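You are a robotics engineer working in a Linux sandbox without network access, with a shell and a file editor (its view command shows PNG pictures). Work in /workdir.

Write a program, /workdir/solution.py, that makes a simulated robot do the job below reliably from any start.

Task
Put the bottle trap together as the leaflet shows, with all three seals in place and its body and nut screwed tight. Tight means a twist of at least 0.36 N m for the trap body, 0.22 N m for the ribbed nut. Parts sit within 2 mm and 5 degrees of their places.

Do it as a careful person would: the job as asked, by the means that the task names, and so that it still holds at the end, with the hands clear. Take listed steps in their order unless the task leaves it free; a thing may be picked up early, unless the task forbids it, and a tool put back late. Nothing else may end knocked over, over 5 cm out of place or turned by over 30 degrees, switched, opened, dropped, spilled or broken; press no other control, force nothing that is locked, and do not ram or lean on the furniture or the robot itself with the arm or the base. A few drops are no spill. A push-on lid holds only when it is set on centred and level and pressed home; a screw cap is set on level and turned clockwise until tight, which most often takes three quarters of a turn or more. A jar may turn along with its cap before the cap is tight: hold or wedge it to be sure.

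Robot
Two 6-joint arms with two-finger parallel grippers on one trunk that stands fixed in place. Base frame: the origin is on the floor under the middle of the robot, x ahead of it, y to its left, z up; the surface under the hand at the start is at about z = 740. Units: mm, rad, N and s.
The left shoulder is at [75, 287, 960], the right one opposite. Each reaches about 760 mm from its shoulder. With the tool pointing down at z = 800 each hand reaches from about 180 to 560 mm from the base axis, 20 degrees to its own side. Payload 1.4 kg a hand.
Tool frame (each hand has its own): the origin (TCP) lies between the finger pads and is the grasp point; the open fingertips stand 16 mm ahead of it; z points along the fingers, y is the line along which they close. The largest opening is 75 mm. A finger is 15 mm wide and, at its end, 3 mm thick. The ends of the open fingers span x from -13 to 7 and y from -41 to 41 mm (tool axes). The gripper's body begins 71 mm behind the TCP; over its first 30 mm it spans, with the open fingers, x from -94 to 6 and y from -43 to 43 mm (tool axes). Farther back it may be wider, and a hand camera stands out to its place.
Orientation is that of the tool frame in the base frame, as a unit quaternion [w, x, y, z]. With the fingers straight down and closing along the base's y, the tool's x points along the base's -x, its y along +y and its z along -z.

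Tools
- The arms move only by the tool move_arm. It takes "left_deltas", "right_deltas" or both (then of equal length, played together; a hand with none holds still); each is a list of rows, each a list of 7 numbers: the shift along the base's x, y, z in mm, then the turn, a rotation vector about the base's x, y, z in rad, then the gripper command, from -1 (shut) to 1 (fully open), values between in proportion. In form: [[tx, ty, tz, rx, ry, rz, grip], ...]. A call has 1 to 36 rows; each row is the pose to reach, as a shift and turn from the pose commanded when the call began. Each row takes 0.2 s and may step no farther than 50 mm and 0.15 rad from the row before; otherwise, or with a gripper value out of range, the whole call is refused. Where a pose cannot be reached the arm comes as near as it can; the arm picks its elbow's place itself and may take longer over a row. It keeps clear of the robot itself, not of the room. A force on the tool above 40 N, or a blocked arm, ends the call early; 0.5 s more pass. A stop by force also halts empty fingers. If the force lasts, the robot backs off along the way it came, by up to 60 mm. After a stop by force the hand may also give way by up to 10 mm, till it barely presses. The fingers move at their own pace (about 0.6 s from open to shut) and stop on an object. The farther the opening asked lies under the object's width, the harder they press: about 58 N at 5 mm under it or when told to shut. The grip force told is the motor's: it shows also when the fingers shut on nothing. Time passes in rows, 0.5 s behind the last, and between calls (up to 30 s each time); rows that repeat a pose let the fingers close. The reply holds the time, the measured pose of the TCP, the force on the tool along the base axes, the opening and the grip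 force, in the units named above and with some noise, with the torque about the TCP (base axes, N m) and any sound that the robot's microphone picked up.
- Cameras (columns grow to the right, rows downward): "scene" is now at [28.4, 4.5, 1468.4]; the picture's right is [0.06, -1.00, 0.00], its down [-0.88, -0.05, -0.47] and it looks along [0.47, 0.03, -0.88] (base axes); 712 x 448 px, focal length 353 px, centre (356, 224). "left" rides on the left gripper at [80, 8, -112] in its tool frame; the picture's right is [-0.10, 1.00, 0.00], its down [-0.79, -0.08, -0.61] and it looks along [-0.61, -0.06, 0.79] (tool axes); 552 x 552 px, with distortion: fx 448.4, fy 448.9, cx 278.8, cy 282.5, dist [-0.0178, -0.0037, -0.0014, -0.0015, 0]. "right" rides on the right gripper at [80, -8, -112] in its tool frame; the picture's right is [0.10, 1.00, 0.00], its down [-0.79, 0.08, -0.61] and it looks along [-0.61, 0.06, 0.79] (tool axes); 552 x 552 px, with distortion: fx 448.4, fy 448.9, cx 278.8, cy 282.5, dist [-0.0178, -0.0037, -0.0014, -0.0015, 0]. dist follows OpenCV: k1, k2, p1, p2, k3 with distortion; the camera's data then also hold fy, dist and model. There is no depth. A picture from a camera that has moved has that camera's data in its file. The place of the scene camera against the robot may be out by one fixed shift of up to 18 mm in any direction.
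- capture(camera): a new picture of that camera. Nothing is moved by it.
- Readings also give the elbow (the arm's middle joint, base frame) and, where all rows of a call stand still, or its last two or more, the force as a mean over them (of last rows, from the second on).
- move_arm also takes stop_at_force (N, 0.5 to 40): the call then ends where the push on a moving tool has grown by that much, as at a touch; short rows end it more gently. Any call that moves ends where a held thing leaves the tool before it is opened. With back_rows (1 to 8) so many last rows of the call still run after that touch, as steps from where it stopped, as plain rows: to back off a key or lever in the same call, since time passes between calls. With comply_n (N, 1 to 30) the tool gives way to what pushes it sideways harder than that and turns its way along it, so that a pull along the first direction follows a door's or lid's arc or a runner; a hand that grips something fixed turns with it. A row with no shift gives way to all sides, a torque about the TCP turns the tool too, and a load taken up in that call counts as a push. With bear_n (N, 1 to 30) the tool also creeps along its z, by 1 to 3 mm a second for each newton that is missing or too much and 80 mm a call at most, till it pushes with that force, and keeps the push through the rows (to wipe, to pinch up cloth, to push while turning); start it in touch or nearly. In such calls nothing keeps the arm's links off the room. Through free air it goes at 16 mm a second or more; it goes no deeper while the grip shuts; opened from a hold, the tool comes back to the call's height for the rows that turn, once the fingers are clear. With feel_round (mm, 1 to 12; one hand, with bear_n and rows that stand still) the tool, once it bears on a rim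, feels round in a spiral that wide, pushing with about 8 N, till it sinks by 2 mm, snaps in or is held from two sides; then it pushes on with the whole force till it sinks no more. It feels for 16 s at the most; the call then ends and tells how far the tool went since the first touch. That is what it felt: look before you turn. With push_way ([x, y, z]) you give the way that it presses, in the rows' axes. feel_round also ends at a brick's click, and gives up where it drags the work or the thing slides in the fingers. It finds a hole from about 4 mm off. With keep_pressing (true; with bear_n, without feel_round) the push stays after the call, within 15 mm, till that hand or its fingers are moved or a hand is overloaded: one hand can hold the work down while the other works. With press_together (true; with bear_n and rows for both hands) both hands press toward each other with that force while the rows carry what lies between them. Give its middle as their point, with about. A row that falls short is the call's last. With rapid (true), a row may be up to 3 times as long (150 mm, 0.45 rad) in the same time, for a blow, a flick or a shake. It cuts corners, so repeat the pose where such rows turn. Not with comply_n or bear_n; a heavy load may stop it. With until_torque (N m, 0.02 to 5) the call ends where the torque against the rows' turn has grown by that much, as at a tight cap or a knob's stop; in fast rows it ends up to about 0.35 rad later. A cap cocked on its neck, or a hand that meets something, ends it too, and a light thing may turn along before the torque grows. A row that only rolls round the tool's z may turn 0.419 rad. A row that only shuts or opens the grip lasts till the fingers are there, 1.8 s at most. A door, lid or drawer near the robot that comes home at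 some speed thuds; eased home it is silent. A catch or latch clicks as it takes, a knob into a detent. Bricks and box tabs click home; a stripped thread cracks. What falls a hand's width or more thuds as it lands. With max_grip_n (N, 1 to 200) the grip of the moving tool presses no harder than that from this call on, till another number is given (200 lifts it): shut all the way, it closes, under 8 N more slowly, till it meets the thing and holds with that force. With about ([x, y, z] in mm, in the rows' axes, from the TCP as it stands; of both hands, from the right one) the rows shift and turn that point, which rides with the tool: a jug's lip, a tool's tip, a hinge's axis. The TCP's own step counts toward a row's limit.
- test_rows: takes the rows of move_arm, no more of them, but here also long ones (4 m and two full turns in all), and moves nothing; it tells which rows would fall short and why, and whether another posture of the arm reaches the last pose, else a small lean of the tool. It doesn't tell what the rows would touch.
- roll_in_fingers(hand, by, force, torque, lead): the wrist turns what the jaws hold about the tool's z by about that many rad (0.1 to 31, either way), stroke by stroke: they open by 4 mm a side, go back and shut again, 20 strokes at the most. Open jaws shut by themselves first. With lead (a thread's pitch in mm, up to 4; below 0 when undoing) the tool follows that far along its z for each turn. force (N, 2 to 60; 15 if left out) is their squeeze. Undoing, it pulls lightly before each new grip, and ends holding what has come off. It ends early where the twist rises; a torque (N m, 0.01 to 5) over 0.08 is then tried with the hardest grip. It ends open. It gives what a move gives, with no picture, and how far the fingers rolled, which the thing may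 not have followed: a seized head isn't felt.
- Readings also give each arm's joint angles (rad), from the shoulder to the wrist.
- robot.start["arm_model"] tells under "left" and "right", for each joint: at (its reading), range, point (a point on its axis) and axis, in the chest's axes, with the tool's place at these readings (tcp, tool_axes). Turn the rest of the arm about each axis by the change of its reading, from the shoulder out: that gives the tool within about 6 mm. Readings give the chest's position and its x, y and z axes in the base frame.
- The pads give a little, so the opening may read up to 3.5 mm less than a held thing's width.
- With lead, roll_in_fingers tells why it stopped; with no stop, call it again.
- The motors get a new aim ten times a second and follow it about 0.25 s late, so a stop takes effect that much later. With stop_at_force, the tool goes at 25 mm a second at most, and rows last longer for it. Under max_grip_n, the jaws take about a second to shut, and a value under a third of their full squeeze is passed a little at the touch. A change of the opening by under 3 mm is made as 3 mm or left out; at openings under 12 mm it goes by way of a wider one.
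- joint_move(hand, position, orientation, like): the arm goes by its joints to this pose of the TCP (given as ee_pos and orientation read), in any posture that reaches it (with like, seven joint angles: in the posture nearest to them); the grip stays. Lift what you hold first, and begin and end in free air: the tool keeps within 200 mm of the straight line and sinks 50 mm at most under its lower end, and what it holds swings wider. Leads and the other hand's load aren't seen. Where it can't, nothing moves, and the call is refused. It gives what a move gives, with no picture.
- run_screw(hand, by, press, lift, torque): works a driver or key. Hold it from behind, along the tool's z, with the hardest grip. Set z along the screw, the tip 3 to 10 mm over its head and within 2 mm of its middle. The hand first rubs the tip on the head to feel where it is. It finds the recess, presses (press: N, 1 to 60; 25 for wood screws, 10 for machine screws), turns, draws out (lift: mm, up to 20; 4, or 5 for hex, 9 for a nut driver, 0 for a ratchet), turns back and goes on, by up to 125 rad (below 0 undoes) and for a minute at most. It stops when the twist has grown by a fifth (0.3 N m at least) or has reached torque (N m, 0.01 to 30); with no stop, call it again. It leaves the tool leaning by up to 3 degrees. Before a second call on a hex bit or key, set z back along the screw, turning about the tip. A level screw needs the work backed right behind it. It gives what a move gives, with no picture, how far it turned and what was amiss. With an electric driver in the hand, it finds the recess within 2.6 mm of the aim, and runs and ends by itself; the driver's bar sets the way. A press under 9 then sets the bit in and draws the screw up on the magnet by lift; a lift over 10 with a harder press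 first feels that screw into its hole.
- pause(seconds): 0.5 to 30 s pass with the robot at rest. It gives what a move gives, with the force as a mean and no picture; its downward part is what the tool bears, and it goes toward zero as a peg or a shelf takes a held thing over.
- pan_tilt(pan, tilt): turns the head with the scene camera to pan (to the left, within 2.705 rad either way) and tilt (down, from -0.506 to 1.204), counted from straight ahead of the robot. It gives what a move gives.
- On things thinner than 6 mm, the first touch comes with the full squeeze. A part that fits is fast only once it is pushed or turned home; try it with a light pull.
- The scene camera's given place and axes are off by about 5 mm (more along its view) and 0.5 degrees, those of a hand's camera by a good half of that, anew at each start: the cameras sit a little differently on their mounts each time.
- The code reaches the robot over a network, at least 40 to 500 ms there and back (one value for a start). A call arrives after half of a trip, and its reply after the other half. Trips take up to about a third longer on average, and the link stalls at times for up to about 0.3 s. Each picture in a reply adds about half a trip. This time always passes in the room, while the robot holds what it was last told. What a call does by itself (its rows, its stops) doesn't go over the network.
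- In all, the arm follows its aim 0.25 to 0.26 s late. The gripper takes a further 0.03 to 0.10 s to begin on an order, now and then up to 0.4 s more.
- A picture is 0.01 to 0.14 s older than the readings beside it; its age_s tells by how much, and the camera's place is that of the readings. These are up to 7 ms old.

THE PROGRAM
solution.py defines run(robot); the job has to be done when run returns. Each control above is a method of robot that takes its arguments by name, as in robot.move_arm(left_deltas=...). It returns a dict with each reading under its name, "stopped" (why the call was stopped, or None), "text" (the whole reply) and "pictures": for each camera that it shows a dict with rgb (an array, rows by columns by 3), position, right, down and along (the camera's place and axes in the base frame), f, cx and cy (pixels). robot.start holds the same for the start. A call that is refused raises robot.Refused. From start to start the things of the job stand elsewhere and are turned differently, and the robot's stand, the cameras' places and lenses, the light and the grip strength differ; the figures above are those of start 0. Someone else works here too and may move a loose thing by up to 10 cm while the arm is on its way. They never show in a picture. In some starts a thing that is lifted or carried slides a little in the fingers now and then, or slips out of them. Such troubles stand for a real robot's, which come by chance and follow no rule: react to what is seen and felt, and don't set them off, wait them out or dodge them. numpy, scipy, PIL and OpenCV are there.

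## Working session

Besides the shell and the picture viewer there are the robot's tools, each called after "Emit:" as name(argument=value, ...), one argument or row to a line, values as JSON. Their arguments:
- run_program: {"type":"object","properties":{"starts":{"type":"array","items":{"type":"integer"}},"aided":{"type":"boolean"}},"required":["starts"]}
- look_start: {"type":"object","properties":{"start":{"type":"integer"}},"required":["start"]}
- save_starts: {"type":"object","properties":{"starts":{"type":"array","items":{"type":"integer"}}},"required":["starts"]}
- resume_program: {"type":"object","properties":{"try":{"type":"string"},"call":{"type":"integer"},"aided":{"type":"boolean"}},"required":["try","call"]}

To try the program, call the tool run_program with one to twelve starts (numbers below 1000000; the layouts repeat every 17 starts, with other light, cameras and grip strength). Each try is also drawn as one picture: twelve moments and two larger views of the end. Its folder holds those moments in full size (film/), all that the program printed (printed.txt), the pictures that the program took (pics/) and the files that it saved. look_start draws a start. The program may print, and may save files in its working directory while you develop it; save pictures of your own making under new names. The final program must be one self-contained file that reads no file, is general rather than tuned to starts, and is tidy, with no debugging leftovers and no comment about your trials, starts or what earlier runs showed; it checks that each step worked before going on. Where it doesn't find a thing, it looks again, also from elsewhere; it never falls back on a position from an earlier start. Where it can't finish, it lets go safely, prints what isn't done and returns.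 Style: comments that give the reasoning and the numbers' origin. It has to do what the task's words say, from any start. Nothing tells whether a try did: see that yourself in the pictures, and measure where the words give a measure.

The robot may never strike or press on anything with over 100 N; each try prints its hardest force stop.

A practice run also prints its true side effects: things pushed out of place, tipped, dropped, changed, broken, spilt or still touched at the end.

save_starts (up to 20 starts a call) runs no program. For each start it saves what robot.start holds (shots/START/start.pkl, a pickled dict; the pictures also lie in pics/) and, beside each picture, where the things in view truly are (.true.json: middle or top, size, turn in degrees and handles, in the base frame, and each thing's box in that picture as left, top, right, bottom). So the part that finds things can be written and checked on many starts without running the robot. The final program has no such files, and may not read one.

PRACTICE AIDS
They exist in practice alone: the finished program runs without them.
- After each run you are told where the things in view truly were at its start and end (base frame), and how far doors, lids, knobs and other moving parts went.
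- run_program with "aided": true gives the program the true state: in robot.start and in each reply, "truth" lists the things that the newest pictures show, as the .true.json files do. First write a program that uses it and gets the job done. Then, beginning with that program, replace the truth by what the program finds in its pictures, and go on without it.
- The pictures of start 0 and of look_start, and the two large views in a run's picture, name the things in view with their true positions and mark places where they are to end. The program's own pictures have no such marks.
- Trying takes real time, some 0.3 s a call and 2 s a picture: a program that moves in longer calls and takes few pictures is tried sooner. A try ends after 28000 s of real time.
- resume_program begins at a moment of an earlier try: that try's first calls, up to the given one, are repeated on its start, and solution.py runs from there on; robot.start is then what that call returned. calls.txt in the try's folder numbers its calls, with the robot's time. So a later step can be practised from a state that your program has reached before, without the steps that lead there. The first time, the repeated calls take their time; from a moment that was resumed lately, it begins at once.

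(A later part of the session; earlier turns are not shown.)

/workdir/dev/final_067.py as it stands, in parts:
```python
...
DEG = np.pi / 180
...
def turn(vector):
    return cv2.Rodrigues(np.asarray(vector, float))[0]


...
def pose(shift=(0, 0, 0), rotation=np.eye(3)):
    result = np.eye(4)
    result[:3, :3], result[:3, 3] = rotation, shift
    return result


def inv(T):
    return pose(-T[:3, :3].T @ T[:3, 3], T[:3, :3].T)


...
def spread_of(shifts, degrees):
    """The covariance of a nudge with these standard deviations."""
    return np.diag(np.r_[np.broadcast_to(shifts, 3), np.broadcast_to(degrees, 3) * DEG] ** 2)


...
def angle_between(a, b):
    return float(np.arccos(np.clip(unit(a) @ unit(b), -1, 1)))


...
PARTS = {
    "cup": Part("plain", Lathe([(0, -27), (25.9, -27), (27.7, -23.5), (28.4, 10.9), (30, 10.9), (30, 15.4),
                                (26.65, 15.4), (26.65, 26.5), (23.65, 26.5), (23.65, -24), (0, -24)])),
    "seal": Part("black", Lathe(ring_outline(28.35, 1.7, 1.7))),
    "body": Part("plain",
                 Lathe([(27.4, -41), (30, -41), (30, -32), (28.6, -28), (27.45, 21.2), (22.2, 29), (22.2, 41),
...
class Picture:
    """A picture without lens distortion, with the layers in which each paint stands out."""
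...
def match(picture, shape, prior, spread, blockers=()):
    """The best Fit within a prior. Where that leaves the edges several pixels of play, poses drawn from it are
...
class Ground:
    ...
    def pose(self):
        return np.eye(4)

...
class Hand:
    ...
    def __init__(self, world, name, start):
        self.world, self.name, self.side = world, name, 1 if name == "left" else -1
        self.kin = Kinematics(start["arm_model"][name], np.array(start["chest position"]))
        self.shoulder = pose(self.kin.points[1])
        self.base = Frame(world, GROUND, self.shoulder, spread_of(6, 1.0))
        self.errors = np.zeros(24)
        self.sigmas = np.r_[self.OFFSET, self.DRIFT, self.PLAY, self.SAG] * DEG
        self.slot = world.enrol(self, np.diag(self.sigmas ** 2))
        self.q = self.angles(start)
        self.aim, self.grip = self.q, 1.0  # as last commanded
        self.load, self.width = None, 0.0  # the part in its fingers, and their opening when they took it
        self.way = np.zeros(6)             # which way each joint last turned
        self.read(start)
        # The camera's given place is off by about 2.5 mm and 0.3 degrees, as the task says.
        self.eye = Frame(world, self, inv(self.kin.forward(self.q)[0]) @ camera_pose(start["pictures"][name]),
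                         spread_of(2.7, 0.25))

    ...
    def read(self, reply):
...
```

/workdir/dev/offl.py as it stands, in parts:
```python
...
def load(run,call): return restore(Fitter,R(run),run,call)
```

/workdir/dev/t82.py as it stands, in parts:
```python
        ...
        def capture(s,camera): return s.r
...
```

```bash
cd /workdir; cat > /tmp/meas.py <<'E'
import sys,glob,json,numpy as np
from PIL import Image
exec(open('/workdir/dev/final_067.py').read())
np.set_printoptions(precision=2,suppress=True,linewidth=200)
ENDS={'068_start220':((361,-6),-24),'068_start221':((438,17),81),'068_start216':((380,-36),-100),'068_start217':((457,66),-58),'068_start223':((407,-19),155),'067_start215':((449,116),117)}
H={'cup':777,'body':836.5,'nut':874.9,'pipe':906.2,'washer':944.2}
for run,((x,y),yaw) in ENDS.items():
    print(run)
    for f in sorted(glob.glob('runs/%s/pics/*.json'%run))[-3:]:
        d=json.load(open(f)); d['rgb']=np.array(Image.open(f[:-4]+'png').convert('RGB'))
        if 'dist' not in d: continue
        P=Picture(d); E=pose(d['position'],np.array([d['right'],d['down'],d['along']]).T); V=inv(E)
        W={n:pose([x,y,h],turn(Z*yaw*DEG)) for n,h in H.items()}
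        bl=lambda n,D:[(PARTS[m],D@V@W[m]) for m in W if m!=n]
        I=np.eye(4)
        try:
            fb=match(P,PARTS['body'],V@W['body'],spread_of(10,4),bl('body',I))
            D=fb.pose@inv(V@W['body'])
            fb=match(P,PARTS['body'],fb.pose,spread_of(2,2),bl('body',D)); D=fb.pose@inv(V@W['body'])
            out=[]
            for n in('nut','pipe','washer'):
                ft=match(P,PARTS[n],D@V@W[n],spread_of((1.5,1.5,.2),(1,1,.1)),bl(n,D))
                T=inv(V)@inv(D)@ft.pose
                out.append('%s q%.2f %s tilt %.1f'%(n,ft.quality,T[:3,3]-W[n][:3,3],angle_between(T[:3,2],Z)/DEG))
            print('  ',f.split('/')[-1],'body q%.2f'%fb.quality,' | '.join(out))
        except Exception as e: print('  ',f,repr(e))
E
grep -n "def blockers" -A10 src/*.py; python /tmp/meas.py
```

```text
src/f_rig.py:238:    def blockers(self, view, but):
src/f_rig.py-239-        return [(part.shape, view @ part.pose()) for part in self.parts.values() if part.known and part is not but]
src/f_rig.py-240-
src/f_rig.py-241-    def jolt(self, part, shift, degrees):
src/f_rig.py-242-        """The part may have moved by about this much, with all that is built together with it."""
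src/f_rig.py-243-        root = part.root()
src/f_rig.py-244-        if root.standing:
src/f_rig.py-245-            root.doubt(spread_of((shift, shift, 0), (0, 0, 2 * degrees)))
src/f_rig.py-246-        else:
src/f_rig.py-247-            lever = adjoint(inv(root.pose()) @ part.pose())
src/f_rig.py-248-            root.doubt(lever @ spread_of(shift, degrees) @ lever.T)
068_start220
   448_right.json body q0.64 nut q0.60 [-0.25  0.36 -0.09] tilt 1.3 | pipe q0.67 [ 0.44 -1.1  -1.14] tilt 1.7 | washer q0.81 [ 0.89 -1.32 -0.18] tilt 2.2
   449_left.json body q0.70 nut q0.56 [-0.48 -0.64  0.08] tilt 1.7 | pipe q0.59 [ 1.37 -2.2   0.88] tilt 3.6 | washer q0.84 [ 0.33 -1.66  0.14] tilt 2.3
   450_right.json body q0.67 nut q0.61 [-0.41  0.27 -0.13] tilt 2.0 | pipe q0.66 [ 0.51 -0.88 -1.2 ] tilt 2.1 | washer q0.79 [ 1.06 -0.83 -0.25] tilt 2.5
068_start221
   486_left.json body q0.00 nut q0.20 [ 0.66 -3.38 -0.05] tilt 0.4 | pipe q0.33 [-1.17 -5.21  0.09] tilt 1.3 | washer q0.00 [ 0.12 -0.48 -0.06] tilt 0.1
   487_right.json body q0.52 nut q0.47 [-5.96 -4.54 -0.75] tilt 1.8 | pipe q0.35 [-3.17 -2.3  -0.57] tilt 4.3 | washer q0.51 [-5.   -5.01 -0.55] tilt 2.6
   488_left.json body q0.00 nut q0.22 [ 0.02 -2.76 -0.02] tilt 0.3 | pipe q0.34 [-0.71 -5.94  0.25] tilt 1.7 | washer q0.00 [-0.11  0.22 -0.06] tilt 0.0
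068_start216
   432_right.json body q0.00 nut q0.37 [ 3.32 -1.29  0.09] tilt 0.9 | pipe q0.28 [ 0.83 -1.7   0.09] tilt 3.1 | washer q0.02 [-0.34  1.53  0.11] tilt 0.3
   433_left.json body q0.73 nut q0.58 [ 0.43 -1.34 -0.06] tilt 1.2 | pipe q0.66 [ 1.63 -1.7   0.46] tilt 0.4 | washer q0.61 [ 3.18 -2.81 -0.04] tilt 1.6
   434_right.json body q0.00 nut q0.36 [ 3.35 -0.91  0.02] tilt 0.3 | pipe q0.29 [ 0.34 -1.57  0.03] tilt 3.0 | washer q0.01 [-1.7   1.1  -0.02] tilt 0.2
068_start217
   415_left.json body q0.72 nut q0.52 [-5.17 -0.11  0.03] tilt 2.6 | pipe q0.59 [-4.5  -1.32 -1.35] tilt 5.1 | washer q0.59 [-8.15 -0.09 -0.55] tilt 3.5
   416_right.json body q0.59 nut q0.65 [ 0.11  0.22 -0.21] tilt 1.4 | pipe q0.73 [ 1.39  2.51 -0.32] tilt 2.8 | washer q0.81 [ 0.04  0.7  -0.17] tilt 0.8
   417_left.json body q0.63 nut q0.22 [-0.84  2.45  0.09] tilt 1.3 | pipe q0.20 [2.21 0.89 0.02] tilt 3.5 | washer q0.05 [ 2.67 -0.89  0.12] tilt 1.0
068_start223
   426_left.json body q0.00 nut q0.09 [-0.54  0.05 -0.02] tilt 0.3 | pipe q0.14 [-0.6   1.4  -0.15] tilt 0.8 | washer q0.06 [-1.1   0.67 -0.06] tilt 0.6
   427_right.json body q0.62 nut q0.60 [-0.27 -0.07 -0.04] tilt 1.1 | pipe q0.64 [ 0.93  1.19 -0.35] tilt 1.9 | washer q0.80 [ 1.63  2.91 -0.01] tilt 1.5
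   428_left.json body q0.00 nut q0.12 [-0.65 -0.01 -0.11] tilt 0.1 | pipe q0.14 [-0.66  1.5  -0.19] tilt 0.8 | washer q0.06 [-1.18  0.33 -0.15] tilt 0.3
067_start215
   438_right.json body q0.00 nut q0.24 [-0.23  1.95 -0.08] tilt 0.3 | pipe q0.28 [-3.37  6.   -0.6 ] tilt 3.2 | washer q0.06 [-0.94 -4.18 -0.17] tilt 1.7
   439_left.json body q0.61 nut q0.60 [-0.25 -0.28  0.15] tilt 0.5 | pipe q0.66 [1.07 0.18 0.15] tilt 0.1 | washer q0.90 [1.23 0.93 0.02] tilt 1.2
   440_right.json body q0.00 nut q0.21 [-0.34 -0.43 -0.08] tilt 0.1 | pipe q0.24 [-4.33  4.59 -0.46] tilt 2.7 | washer q0.06 [-2.36 -3.35 -0.11] tilt 2.4
```

```bash
cd /workdir; grep -n "self.drive(" src/*.py; for f in $(grep -l -i "TEXT.*force" runs/0[56]*/log.txt); do echo == $f; grep -i -B3 "TEXT.*force" $f | cut -c1-220 | head -8; done | head -90; sed -n 100,140p src/f_rig.py
```

```text
src/f_rig.py:136:        stopped = self.drive(aims)
src/f_rig.py:209:        self.drive({hand: np.array([hand.q] * 2)})
src/f_rig.py:213:        return self.drive({hand: hand.aim[None]}, **options)
src/i_job.py:226:        self.drive({hand: hand.solve(np.array([self.aimed(hand, T) for T in poses]))})
src/i_job.py:399:        self.drive({hand: np.vstack([(hand.aim + aims[0]) / 2, aims[0], aims])})
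src/i_job.py:475:                self.drive({hand: path[k + 5::5]}, until_torque=0.2)
src/i_job.py:479:            self.drive({hand: path[[k, k]]})
            hand.read(reply)
        self.reply = reply

    def drive(self, aims, **options):
        """Send rows of joint aims ({hand: rows}) as tool poses. Returns why it stopped early, if it did."""
        aims = {hand: admissible(hand, rows) for hand, rows in aims.items()}
        count = max(len(rows) for rows in aims.values())
        aims = {hand: np.vstack([rows] + [rows[-1]] * (count - len(rows))) for hand, rows in aims.items()}
        for part in np.array_split(np.arange(count), -(-count // 36)):
            deltas = {}
            for hand, rows in aims.items():
                start, spin, deltas[hand.name + "_deltas"] = hand.kin.forward(hand.aim)[0], np.zeros(3), []
                for T in hand.kin.forward(rows[part])[0]:
                    short = Rotation.from_matrix(T[:3, :3] @ start[:3, :3].T).as_rotvec()
                    spin = min(short, short - 2 * np.pi * unit(short), key=lambda v: np.linalg.norm(v - spin))
                    deltas[hand.name + "_deltas"].append(np.r_[T[:3, 3] - start[:3, 3], spin, hand.grip].tolist())
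            self.take_reply(self.robot.move_arm(**deltas, **options))
            # A row that falls short ends the call too. After either kind of stop the arms aim where they are.
            stopped = "an arm fell short" if "out of reach" in self.reply["text"] else self.reply["stopped"]
            for hand in self.hands:
                hand.aim = hand.q if stopped else aims[hand][part[-1]] if hand in aims else hand.aim
            if any(hand.load and not hand.holds() for hand in self.hands) or "left the tool" in self.reply["text"]:
                raise Stuck("a part slipped out of the fingers")
            if stopped:
                return stopped

    def follow(self, paths, shift=42.0, angle=0.135, free=True):
        """Move along fine paths of joint angles ({hand: path}). Each joint's aim leads it by what friction holds
        it back. Where a move through free air ends off its goal, as under a load, that is booked to the last aim, from
        which the next move is reckoned: little of a small miss, which is mostly chance, and most of a large one."""
        aims = {}
        for hand, path in paths.items():
            rows, aims[hand] = paced(path, hand.kin.forward(path)[0], shift, angle), []
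            for step, row in zip(np.diff(np.vstack([hand.q, rows]), axis=0), rows):
                hand.way = np.clip(hand.way + step / (0.15 * DEG), -1, 1)
                aims[hand].append(row + hand.way * hand.FRICTION)
        stopped = self.drive(aims)
        if stopped:
            raise Stuck(stopped)
        for hand, path in paths.items():
            miss = np.linalg.norm((hand.poses(path[-1]) - hand.pose())[:3, 3])
```

```bash
cd /workdir; sed -n 200,216p src/f_rig.py; sed -n 383,403p src/i_job.py; sed -n 452,513p src/i_job.py; grep -h "TEXT" runs/0[56]*/log.txt | sed -E 's/TEXT [0-9]+//; s/[0-9.]+/N/g' | cut -c1-150 | sort | uniq -c | sort -rn | head -20
```

```text
        paths = {hand: self.route(hand, goal) for hand, goal in goals.items() if np.abs(goal - hand.q).max() > 0.1}
        paths = {hand: path for hand, path in paths.items() if path is not None}
        if paths:
            self.follow(paths)
        return bool(paths)

    def relax(self, hand):
        """Aim the joints where they are, so that the arm does not spring when it is let go."""
        hand.way = np.zeros(6)
        self.drive({hand: np.array([hand.q] * 2)})

    def fingers(self, hand, opening, **options):
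        hand.grip = float(np.clip(opening / 37.5 - 1, -1, 1))
        return self.drive({hand: hand.aim[None]}, **options)

    # -- Looking

    def start_thread(self, part):
        """Turn the part by one stroke while leaning on it. The light cup turns along, but by less, so that the thread
        catches; then all can be lifted by it."""
        grasp = GRASPS[part.name][0]
        arcs = {hand: self.arc(hand, part, part.pose(), grasp.plumb) for hand in self.hands}
        hand = max(self.hands, key=lambda hand: len(arcs[hand]) + 0.005 * hand.side * part.pose()[1, 3])
        if len(arcs[hand]) < 15:
            raise self.hindered(part)
        self.close_in(hand, part, grasp, inv(part.pose()) @ arcs[hand][0], arcs[hand][::8])
        self.clasp(hand, part, grasp, 200)
        stood = self.cup.pose()
        self.pass_to(part, hand)
        q = hand.solve(stood @ clockwise(0.1 * np.arange(len(arcs[hand]))) @ inv(stood) @ hand.pose())
        q = q[hand.kin.leeway(q) > 0.02]
        # The joints are springs: each is aimed as far beyond as its share of 7 N takes.
        aims = q - 7e-3 * hand.kin.jacobian(q)[:, 2] / hand.STIFFNESS
        self.drive({hand: np.vstack([(hand.aim + aims[0]) / 2, aims[0], aims])})
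        self.relax(hand)
        self.glide(hand, raised(hand.pose(), 25))
        self.check_thread(hand, stood)


    def roll_path(self, hand, T, axis, way):
        """Joint angles at every 0.02 rad while the tool turns from pose T about the axis, as far as the wrist goes."""
        q = hand.solve(axis @ clockwise(way * 0.02 * np.arange(300)) @ inv(axis) @ T)
        return q[:20 + np.argmax(hand.kin.leeway(q[20:]) < 0.05)]

    def regrip(self, hand, part):
        """Turn the open hand back and take the part again."""
        grasp = GRASPS[part.name][0]
        self.jolt(self.cup, 1, 4)  # a stroke swings the cup in the other hand's fingers by some degrees
        self.look_twice(hand, self.cup, part)
        path = self.roll_path(hand, coaxial(hand.pose(), part.pose() @ grasp.plumb), part.pose(), -1)
        self.follow({hand: np.vstack([hand.q, path[::4]])})
        self.clasp(hand, part, grasp, 200)

    def wind(self, hand, part):
        """Turn the part till its twist is reached or the wrist is at its end, and tell which. It runs on till the
        torque rises, and is then tightened in steps, reading the twist at both wrists."""
        axis, wanted = part.pose(), STEPS[part.name].twist
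        path = self.roll_path(hand, hand.pose(), axis, 1)
        k, twist = 0, 0.0
        while twist < wanted and k < len(path) - 1:
            if twist < 0.15 and k < len(path) - 6:
                self.drive({hand: path[k + 5::5]}, until_torque=0.2)
                k = np.abs(path[:, 5] - hand.q[5]).argmin()
            # Thread and arms together give way by a radian for 1.6 to 2.5 N m.
            k = min(k + int(np.clip((wanted - twist) / 2.5 / 0.02, 1, 6)), len(path) - 1)
            self.drive({hand: path[[k, k]]})
            twist = (hand.moment - self.other(hand).moment) @ axis[:3, 2] / 2
            self.log("wind", k * 0.02 / DEG, twist, hand.moment @ axis[:3, 2])
        turned = abs(hand.q[5] - path[0, 5])
        part.local = part.local @ pose(-PITCH * turned / (2 * np.pi) * Z, turn(-Z * turned))
        part.doubt(spread_of((0, 0, 0.3), (0, 0, 4)))
        return twist >= wanted

    def tighten(self, part):
        if not any(hand.load is self.cup for hand in self.hands):
            self.present(self.holder(part))
        hand, keeper = sorted(self.hands, key=lambda hand: hand.load is self.cup)
        for _ in range(8):  # about four strokes are needed
            if not hand.load:
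                self.regrip(hand, part)
            if self.wind(hand, part):
                break
            self.unclasp(hand, GRASPS[part.name][0].opening)
        else:
            raise Stuck("the %s does not get tight" % part.name)
        self.relax(hand)
        self.hand_over(keeper)
        # A thread that has been started askew gets tight early.
        self.log("tight", part.name, part.local[:3, 3])
        home = coaxial(part.local, pose(STEPS[part.name].home * Z))
        part.reset(part.parent, home, spread_of((0.3, 0.3, 1.5), (0.3, 0.3, 6)))
        self.look_twice(hand, self.cup, part)
        self.log("home", part.name, part.local[:3, 3])
        if part.local[2, 3] > (home[2, 3] + STEPS[part.name].rest) / 2:
            raise Stuck("the %s binds before it is home" % part.name)
        self.pin(part, part.parent, home, 0.3, 0.3)
        self.tight.add(part.name)

    # -- The whole

     79     ['stopped in row N (left hand): the torque grew by the amount asked; the commanded pose is now the measured one']
     32     ['stopped in row N (right hand): the torque grew by the amount asked; the commanded pose is now the measured one']
     16     ['heard: thud']
      8     ['stopped in row N (left hand): the held thing left the tool; the commanded pose is now the measured one']
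      5     ['left hand out of reach, approached as far as the arm can: row N (row N: joint N at its end (N is at the shoulder); short by N mm and N rad)']
      4     ['stopped in row N (right hand): the held thing left the tool; the commanded pose is now the measured one']
      1     ['right hand out of reach, approached as far as the arm can: row N (row N: the arm would meet the other arm; short by N mm and N rad)']
      1     ['right hand out of reach, approached as far as the arm can: row N (row N: joint N at its end (N is at the shoulder); short by N mm and N rad)']
      1     ['heard: thud', 'stopped in row N (right hand): the held thing left the tool; the commanded pose is now the measured one']
      1     ["right hand out of reach, approached as far as the arm can: row N (row N: the arm would meet the robot's body; short by N mm and N rad)"]
      1     ["left hand out of reach, approached as far as the arm can: row N (row N: the arm would meet the robot's body; short by N mm and N rad)"]
```

```bash
cd /workdir; python - <<'E'
rows=[l.split() for l in open('runs/068_start222/calls.txt')]
t=[float(r[1]) for r in rows]
import itertools
s=''
for i,r in enumerate(rows):
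    d=t[i]-(t[i-1] if i else 0)
    s+=('%s:%s%.1f '%(r[0],r[3][0],d)) if r[3]!='capture' else 'c '
print(s)
E
```

```text
1:m2.8 2:p1.3 c 4:m2.4 c 6:m4.0 c 8:m2.2 c 10:m4.8 c 12:m2.3 c 14:m4.8 c 16:m4.9 c 18:m6.1 c 20:m8.5 c 22:m4.4 c 24:m3.6 c 26:m3.9 c 28:m5.6 c 30:m9.0 31:m2.8 c 33:m2.1 c 35:m1.7 36:m1.4 37:m1.3 38:m1.4 39:m1.8 40:m1.5 c 42:m2.1 c 44:m1.8 45:m1.4 46:m0.9 47:m1.0 48:m2.0 c 50:m3.6 c 52:m2.0 c 54:m1.9 55:m1.4 56:m1.4 57:m1.3 58:m1.9 59:m1.6 c 61:m3.4 c 63:m3.7 c c 66:m1.8 67:m1.4 c c 70:m1.5 71:m0.9 72:m2.0 c c c 76:m5.5 c 78:m2.0 c 80:m1.9 81:m1.4 82:m1.4 83:m1.6 c 85:m3.2 86:m4.5 c 88:m3.6 c c 91:m1.8 92:m1.3 93:m1.4 94:m1.4 95:m1.3 c c 98:m1.4 c c 101:m2.0 102:m1.0 103:m0.9 104:m2.0 c c 107:m3.9 108:m5.0 c 110:m2.1 c 112:m2.5 113:m1.6 114:m5.0 115:m5.0 116:m1.0 117:m1.6 118:m5.0 c 120:m5.6 121:m7.9 122:m3.2 c 124:m2.0 c 126:m2.1 127:m1.4 128:m1.4 129:m1.3 130:m1.5 131:m8.0 132:m4.5 133:m1.0 134:m1.0 135:m0.9 c c 138:m7.6 139:m1.4 140:m7.6 141:m4.6 142:m0.9 143:m1.0 144:m0.9 c c 147:m7.5 148:m1.5 149:m7.6 150:m4.5 151:m1.0 152:m1.0 153:m0.9 c c 156:m7.5 157:m1.5 158:m1.8 159:m0.9 160:m1.0 161:m1.0 162:m0.9 163:m1.0 164:m2.0 c c 167:m7.8 168:m2.6 c 170:m2.0 171:m1.2 172:m0.9 173:m1.0 174:m2.0 c 176:m3.5 c 178:m2.2 c 180:m2.1 181:m1.6 182:m1.5 c 184:m2.9 c 186:m4.1 c c 189:m1.6 190:m1.4 191:m1.4 192:m1.4 193:m1.3 c c 196:m1.2 197:m1.4 198:m1.3 c c 201:m1.9 c c 204:m1.3 205:m1.3 206:m1.4 207:m1.4 c c 210:m1.8 211:m3.2 212:m1.0 213:m0.7 214:m2.0 c c 217:m3.1 c 219:m2.2 c 221:m2.4 222:m1.9 223:m1.6 c 225:m4.1 226:m4.5 c 228:m5.0 c c 231:m2.0 c c 234:m2.0 235:m1.0 236:m0.9 237:m2.0 c c c 241:m4.0 c 243:m2.2 c 245:m2.3 246:m1.2 247:m1.5 c 249:m4.9 c 251:m3.5 c c 254:m2.3 c c 257:m2.4 258:m1.0 259:m1.0 260:m1.9 c c 263:m4.4 264:m6.8 c 266:m2.4 c 268:m2.5 269:m1.5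 270:m5.1 271:m4.9 272:m1.0 273:m1.5 274:m5.4 c c 277:m6.6 278:m7.7 279:m3.0 c 281:m2.3 c 283:m2.3 284:m1.5 285:m8.4 286:m4.5 287:m1.0 288:m1.0 289:m0.9 c c 292:m8.0 293:m1.5 294:m7.2 295:m4.5 296:m1.0 297:m1.0 298:m0.7 c c 301:m8.0 302:m1.5 303:m6.8 304:m4.5 305:m1.0 306:m1.0 307:m0.9 c c 310:m8.1 311:m1.4 312:m3.0 313:m0.9 314:m1.0 315:m1.0 316:m1.0 317:m0.9 318:m1.0 319:m2.0 c c 322:m9.1 c 324:m2.3 325:m0.9 326:m1.0 327:m1.0 328:m2.0 c 330:m6.3 c 332:m2.0 c 334:m2.1 335:m1.3 336:m1.6 c 338:m3.5 339:m2.9 c 341:m4.4 c c 344:m1.7 345:m1.4 c c 348:m2.2 349:m1.6 350:m0.9 351:m0.8 352:m2.0 c c 355:m3.8 c 357:m2.2 c 359:m2.0 360:m1.4 361:m1.3 362:m1.1 363:m1.6 c 365:m3.5 366:m2.9 c 368:m4.8 c c 371:m1.9 c c 374:m1.6 375:m1.0 376:m0.9 377:m2.0 c c c 381:m4.3 
```

```bash
cd /workdir; cmp solution.py dev/final_067.py && echo same; tail -5 runs/068_start220/calls.txt; cat > solution.py <<'E'
import pickle
def run(robot):
    out=[]
    for camera in ("left","right"):
        r=robot.capture(camera=camera)
        out.append(dict(r))
        print(camera)
        for t in r.get("truth",[]): print("  ",t)
    pickle.dump(out,open("end.pkl","wb"))
E
```

```text
same
400 695.3 s move_arm
401 695.4 s capture
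402 695.6 s capture
403 696.3 s capture
404 700.4 s move_arm
```

Emit:
resume_program(
  try="068_start220",
  call=403,
  aided=true,
)

```text
start 220: the program ran to its end; ended at 697 s after 2 calls; force stops 0; side effects: none; picture: runs/069_start220/film.png
truly, at the start (base frame, mm): trap cup middle [474.0, 20.0, 777.0], turned 103.0 degrees; cup seal middle [295.0, 118.0, 761.0], turned -91.0 degrees; dip tube middle [360.0, -88.0, 798.0], turned -110.0 degrees; cone washer middle [293.0, -102.0, 763.0], turned -91.0 degrees; inlet pipe middle [235.0, -35.0, 791.0], turned -116.0 degrees; flat washer middle [292.0, -192.0, 761.0], turned -91.0 degrees; trap body middle [390.0, 253.0, 776.0], turned -122.0 degrees; ribbed nut middle [201.0, -241.0, 758.0], turned 129.0 degrees; trap parts board middle [344.0, 2.0, 752.0], turned -91.0 degrees; trap leaflet middle [654.0, 122.0, 873.0], turned -85.0 degrees
truly, at the end (base frame, mm): trap cup middle [361.0, -6.0, 777.0], turned 151.0 degrees; cup seal middle [361.0, -6.0, 794.0], turned -76.0 degrees; cone washer middle [362.0, -7.0, 877.0], turned 59.0 degrees; inlet pipe middle [362.0, -8.0, 906.0], turned -178.0 degrees; flat washer middle [362.0, -8.0, 944.0], turned -144.0 degrees; trap body middle [373.0, -12.0, 836.0], turned -24.0 degrees; ribbed nut middle [361.0, -6.0, 875.0], turned -116.0 degrees; trap parts board middle [344.0, 2.0, 752.0], turned -91.0 degrees; trap leaflet middle [654.0, 122.0, 873.0], turned -85.0 degrees
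.0, 38.0, 97.0], 'yaw': -88.0, 'tilt': 0, 'foot_top_z': [776.0, 873.0]}
   {'name': 'cone washer', 'centre': [362.0, -7.0, 877.0], 'size': [44.0, 44.0, 8.0], 'yaw': 59.0, 'tilt': 0, 'foot_top_z': [873.0, 881.0]}
   {'name': 'inlet pipe', 'centre': [362.0, -8.0, 906.0], 'size': [48.0, 48.0, 83.0], 'yaw': -178.0, 'tilt': 0, 'foot_top_z': [864.0, 947.0]}
   {'name': 'flat washer', 'centre': [362.0, -8.0, 944.0], 'size': [41.0, 41.0, 4.0], 'yaw': -144.0, 'tilt': 0, 'foot_top_z': [941.0, 946.0]}
   {'name': 'trap body', 'centre': [373.0, -12.0, 836.0], 'size': [87.0, 60.0, 82.0], 'yaw': -24.0, 'tilt': 0, 'foot_top_z': [795.0, 877.0]}
   {'name': 'ribbed nut', 'centre': [361.0, -6.0, 875.0], 'size': [54.0, 54.0, 19.0], 'yaw': -116.0, 'tilt': 0, 'foot_top_z': [865.0, 884.0]}
   {'name': 'trap parts board', 'centre': [344.0, 2.0, 752.0], 'size': [560.0, 270.0, 24.0], 'yaw': -91.0, 'tilt': 0, 'foot_top_z': [740.0, 764.0]}
   {'name': 'trap leaflet', 'centre': [654.0, 122.0, 873.0], 'size': [420.0, 193.0, 265.0], 'yaw': -85.0, 'tilt': 0, 'foot_top_z': [740.0, 1005.0]}
right
   {'name': 'trap cup', 'centre': [361.0, -6.0, 777.0], 'size': [60.0, 60.0, 54.0], 'yaw': 151.0, 'tilt': 0, 'foot_top_z': [750.0, 804.0]}
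   {'name': 'cup seal', 'centre': [361.0, -6.0, 794.0], 'size': [60.0, 60.0, 4.0], 'yaw': -76.0, 'tilt': 0, 'foot_top_z': [792.0, 795.0]}
   {'name': 'dip tube', 'centre': [362.0, -7.0, 825.0], 'size': [38.0, 38.0, 97.0], 'yaw': -88.0, 'tilt': 0, 'foot_top_z': [776.0, 873.0]}
   {'name': 'cone washer', 'centre': [362.0, -7.0, 877.0], 'size': [44.0, 44.0, 8.0], 'yaw': 59.0, 'tilt': 0, 'foot_top_z': [873.0, 881.0]}
   {'name': 'inlet pipe', 'centre': [362.0, -8.0, 906.0], 'size': [48.0, 48.0, 83.0], 'yaw': -178.0, 'tilt': 0, 'foot_top_z': [864.0, 947.0]}
   {'name': 'flat washer', 'centre': [362.0, -8.0, 944.0], 'size': [41.0, 41.0, 4.0], 'yaw': -144.0, 'tilt': 0, 'foot_top_z': [941.0, 946.0]}
   {'name': 'trap body', 'centre': [373.0, -12.0, 836.0], 'size': [87.0, 60.0, 82.0], 'yaw': -24.0, 'tilt': 0, 'foot_top_z': [795.0, 877.0]}
   {'name': 'ribbed nut', 'centre': [361.0, -6.0, 875.0], 'size': [54.0, 54.0, 19.0], 'yaw': -116.0, 'tilt': 0, 'foot_top_z': [865.0, 884.0]}
   {'name': 'trap parts board', 'centre': [344.0, 2.0, 752.0], 'size': [560.0, 270.0, 24.0], 'yaw': -91.0, 'tilt': 0, 'foot_top_z': [740.0, 764.0]}
   {'name': 'trap leaflet', 'centre': [654.0, 122.0, 873.0], 'size': [420.0, 193.0, 265.0], 'yaw': -85.0, 'tilt': 0, 'foot_top_z': [740.0, 1005.0]}
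```

```bash
cd /workdir; cp dev/final_067.py solution.py; cmp solution.py runs/068_start220/solution.py && echo restored
```

```text
restored
```

```bash
cd /workdir; for d in runs/067_start2* runs/068_start2*; do cmp -s solution.py $d/solution.py && echo -n "same " || echo -n "DIFF "; done; echo; python -m py_compile solution.py && echo compiles; grep -n -i -E "truth|pickle|open\(|self\.log|trial|earlier run|debug|start [0-9]" solution.py; grep -n "^import\|^from" solution.py; sed -n 1,12p solution.py; tail -45 solution.py
```

```text
same same same same same same same same same same same same same same same same same 
compiles
10:import collections
11:import contextlib
12:import copy
13:import functools
14:import itertools
16:import cv2
17:import numpy as np
18:from scipy.spatial.transform import Rotation
"""Assemble the bottle trap in the leaflet's order: cup, its seal, body, dip tube, cone seal, nut, pipe, washer.

The parts are found by fitting the edges of their outlines to the pictures. The arms' readings are off by far more
than the fits have play, so each part is centred by what both hand cameras see, and is then seen to lie on its seat.
A thread is started with the cup standing on the board, and tightened in the air while the other hand holds the cup.

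What to do next always follows from what is known of the parts, so a mishap needs no plan of its own: a part that has
slipped or been moved is marked as lost, is found again, and its step comes up anew.
"""
import collections
import contextlib
import copy
    def let_go(self):
        """The last resort: sink straight down till hand or load nearly touches something, and open."""
        for hand in self.hands:
            if hand.load:
                poses = np.array([raised(hand.pose(), -depth) for depth in range(0, 300, 4)])
                q = hand.solve(poses)
                clear = (self.clearance(hand, q, cargo=self.cargo(hand)) > 0) & (hand.kin.leeway(q) > 0)
                self.glide(hand, poses[max(clear.argmin() - 1, 0)], speed=30)
                self.release(hand)

    def attempt(self, action):
        """Tells whether the action went through. After one that did not, stock is taken first."""
        try:
            if self.shaken:
                self.take_stock()
            self.shaken = False
            action()
        except (Stuck, self.robot.Refused, ValueError) as mishap:
            print("Mishap:", mishap)
            self.shaken = True
        return not self.shaken

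    def finish(self):
        """Leave nothing in the hands, and take them away."""
        for part in self.parts.values():
            part.found = True  # nothing more is sought, so what is missing is taken to be where it was last
        if not (self.attempt(self.put_down) or self.attempt(self.put_down)):
            self.attempt(self.let_go)
        self.attempt(lambda: self.park(*self.hands))

    def work(self):
        mishaps = in_a_row = 0
        while self.undone() and mishaps < 15 and self.vain_searches < 3:
            in_a_row = 0 if self.attempt(self.advance) else in_a_row + 1
            mishaps += in_a_row > 0
            if in_a_row and in_a_row % 2 == 0 and not self.attempt(self.start_afresh) and in_a_row > 2:
                self.attempt(self.let_go)
        self.finish()


def run(robot):
    fitter = Fitter(robot)
    fitter.work()
    undone = fitter.undone()
    print("Not done: fitting the " + ", the ".join(undone) if undone else "The trap is assembled and tight.")
```

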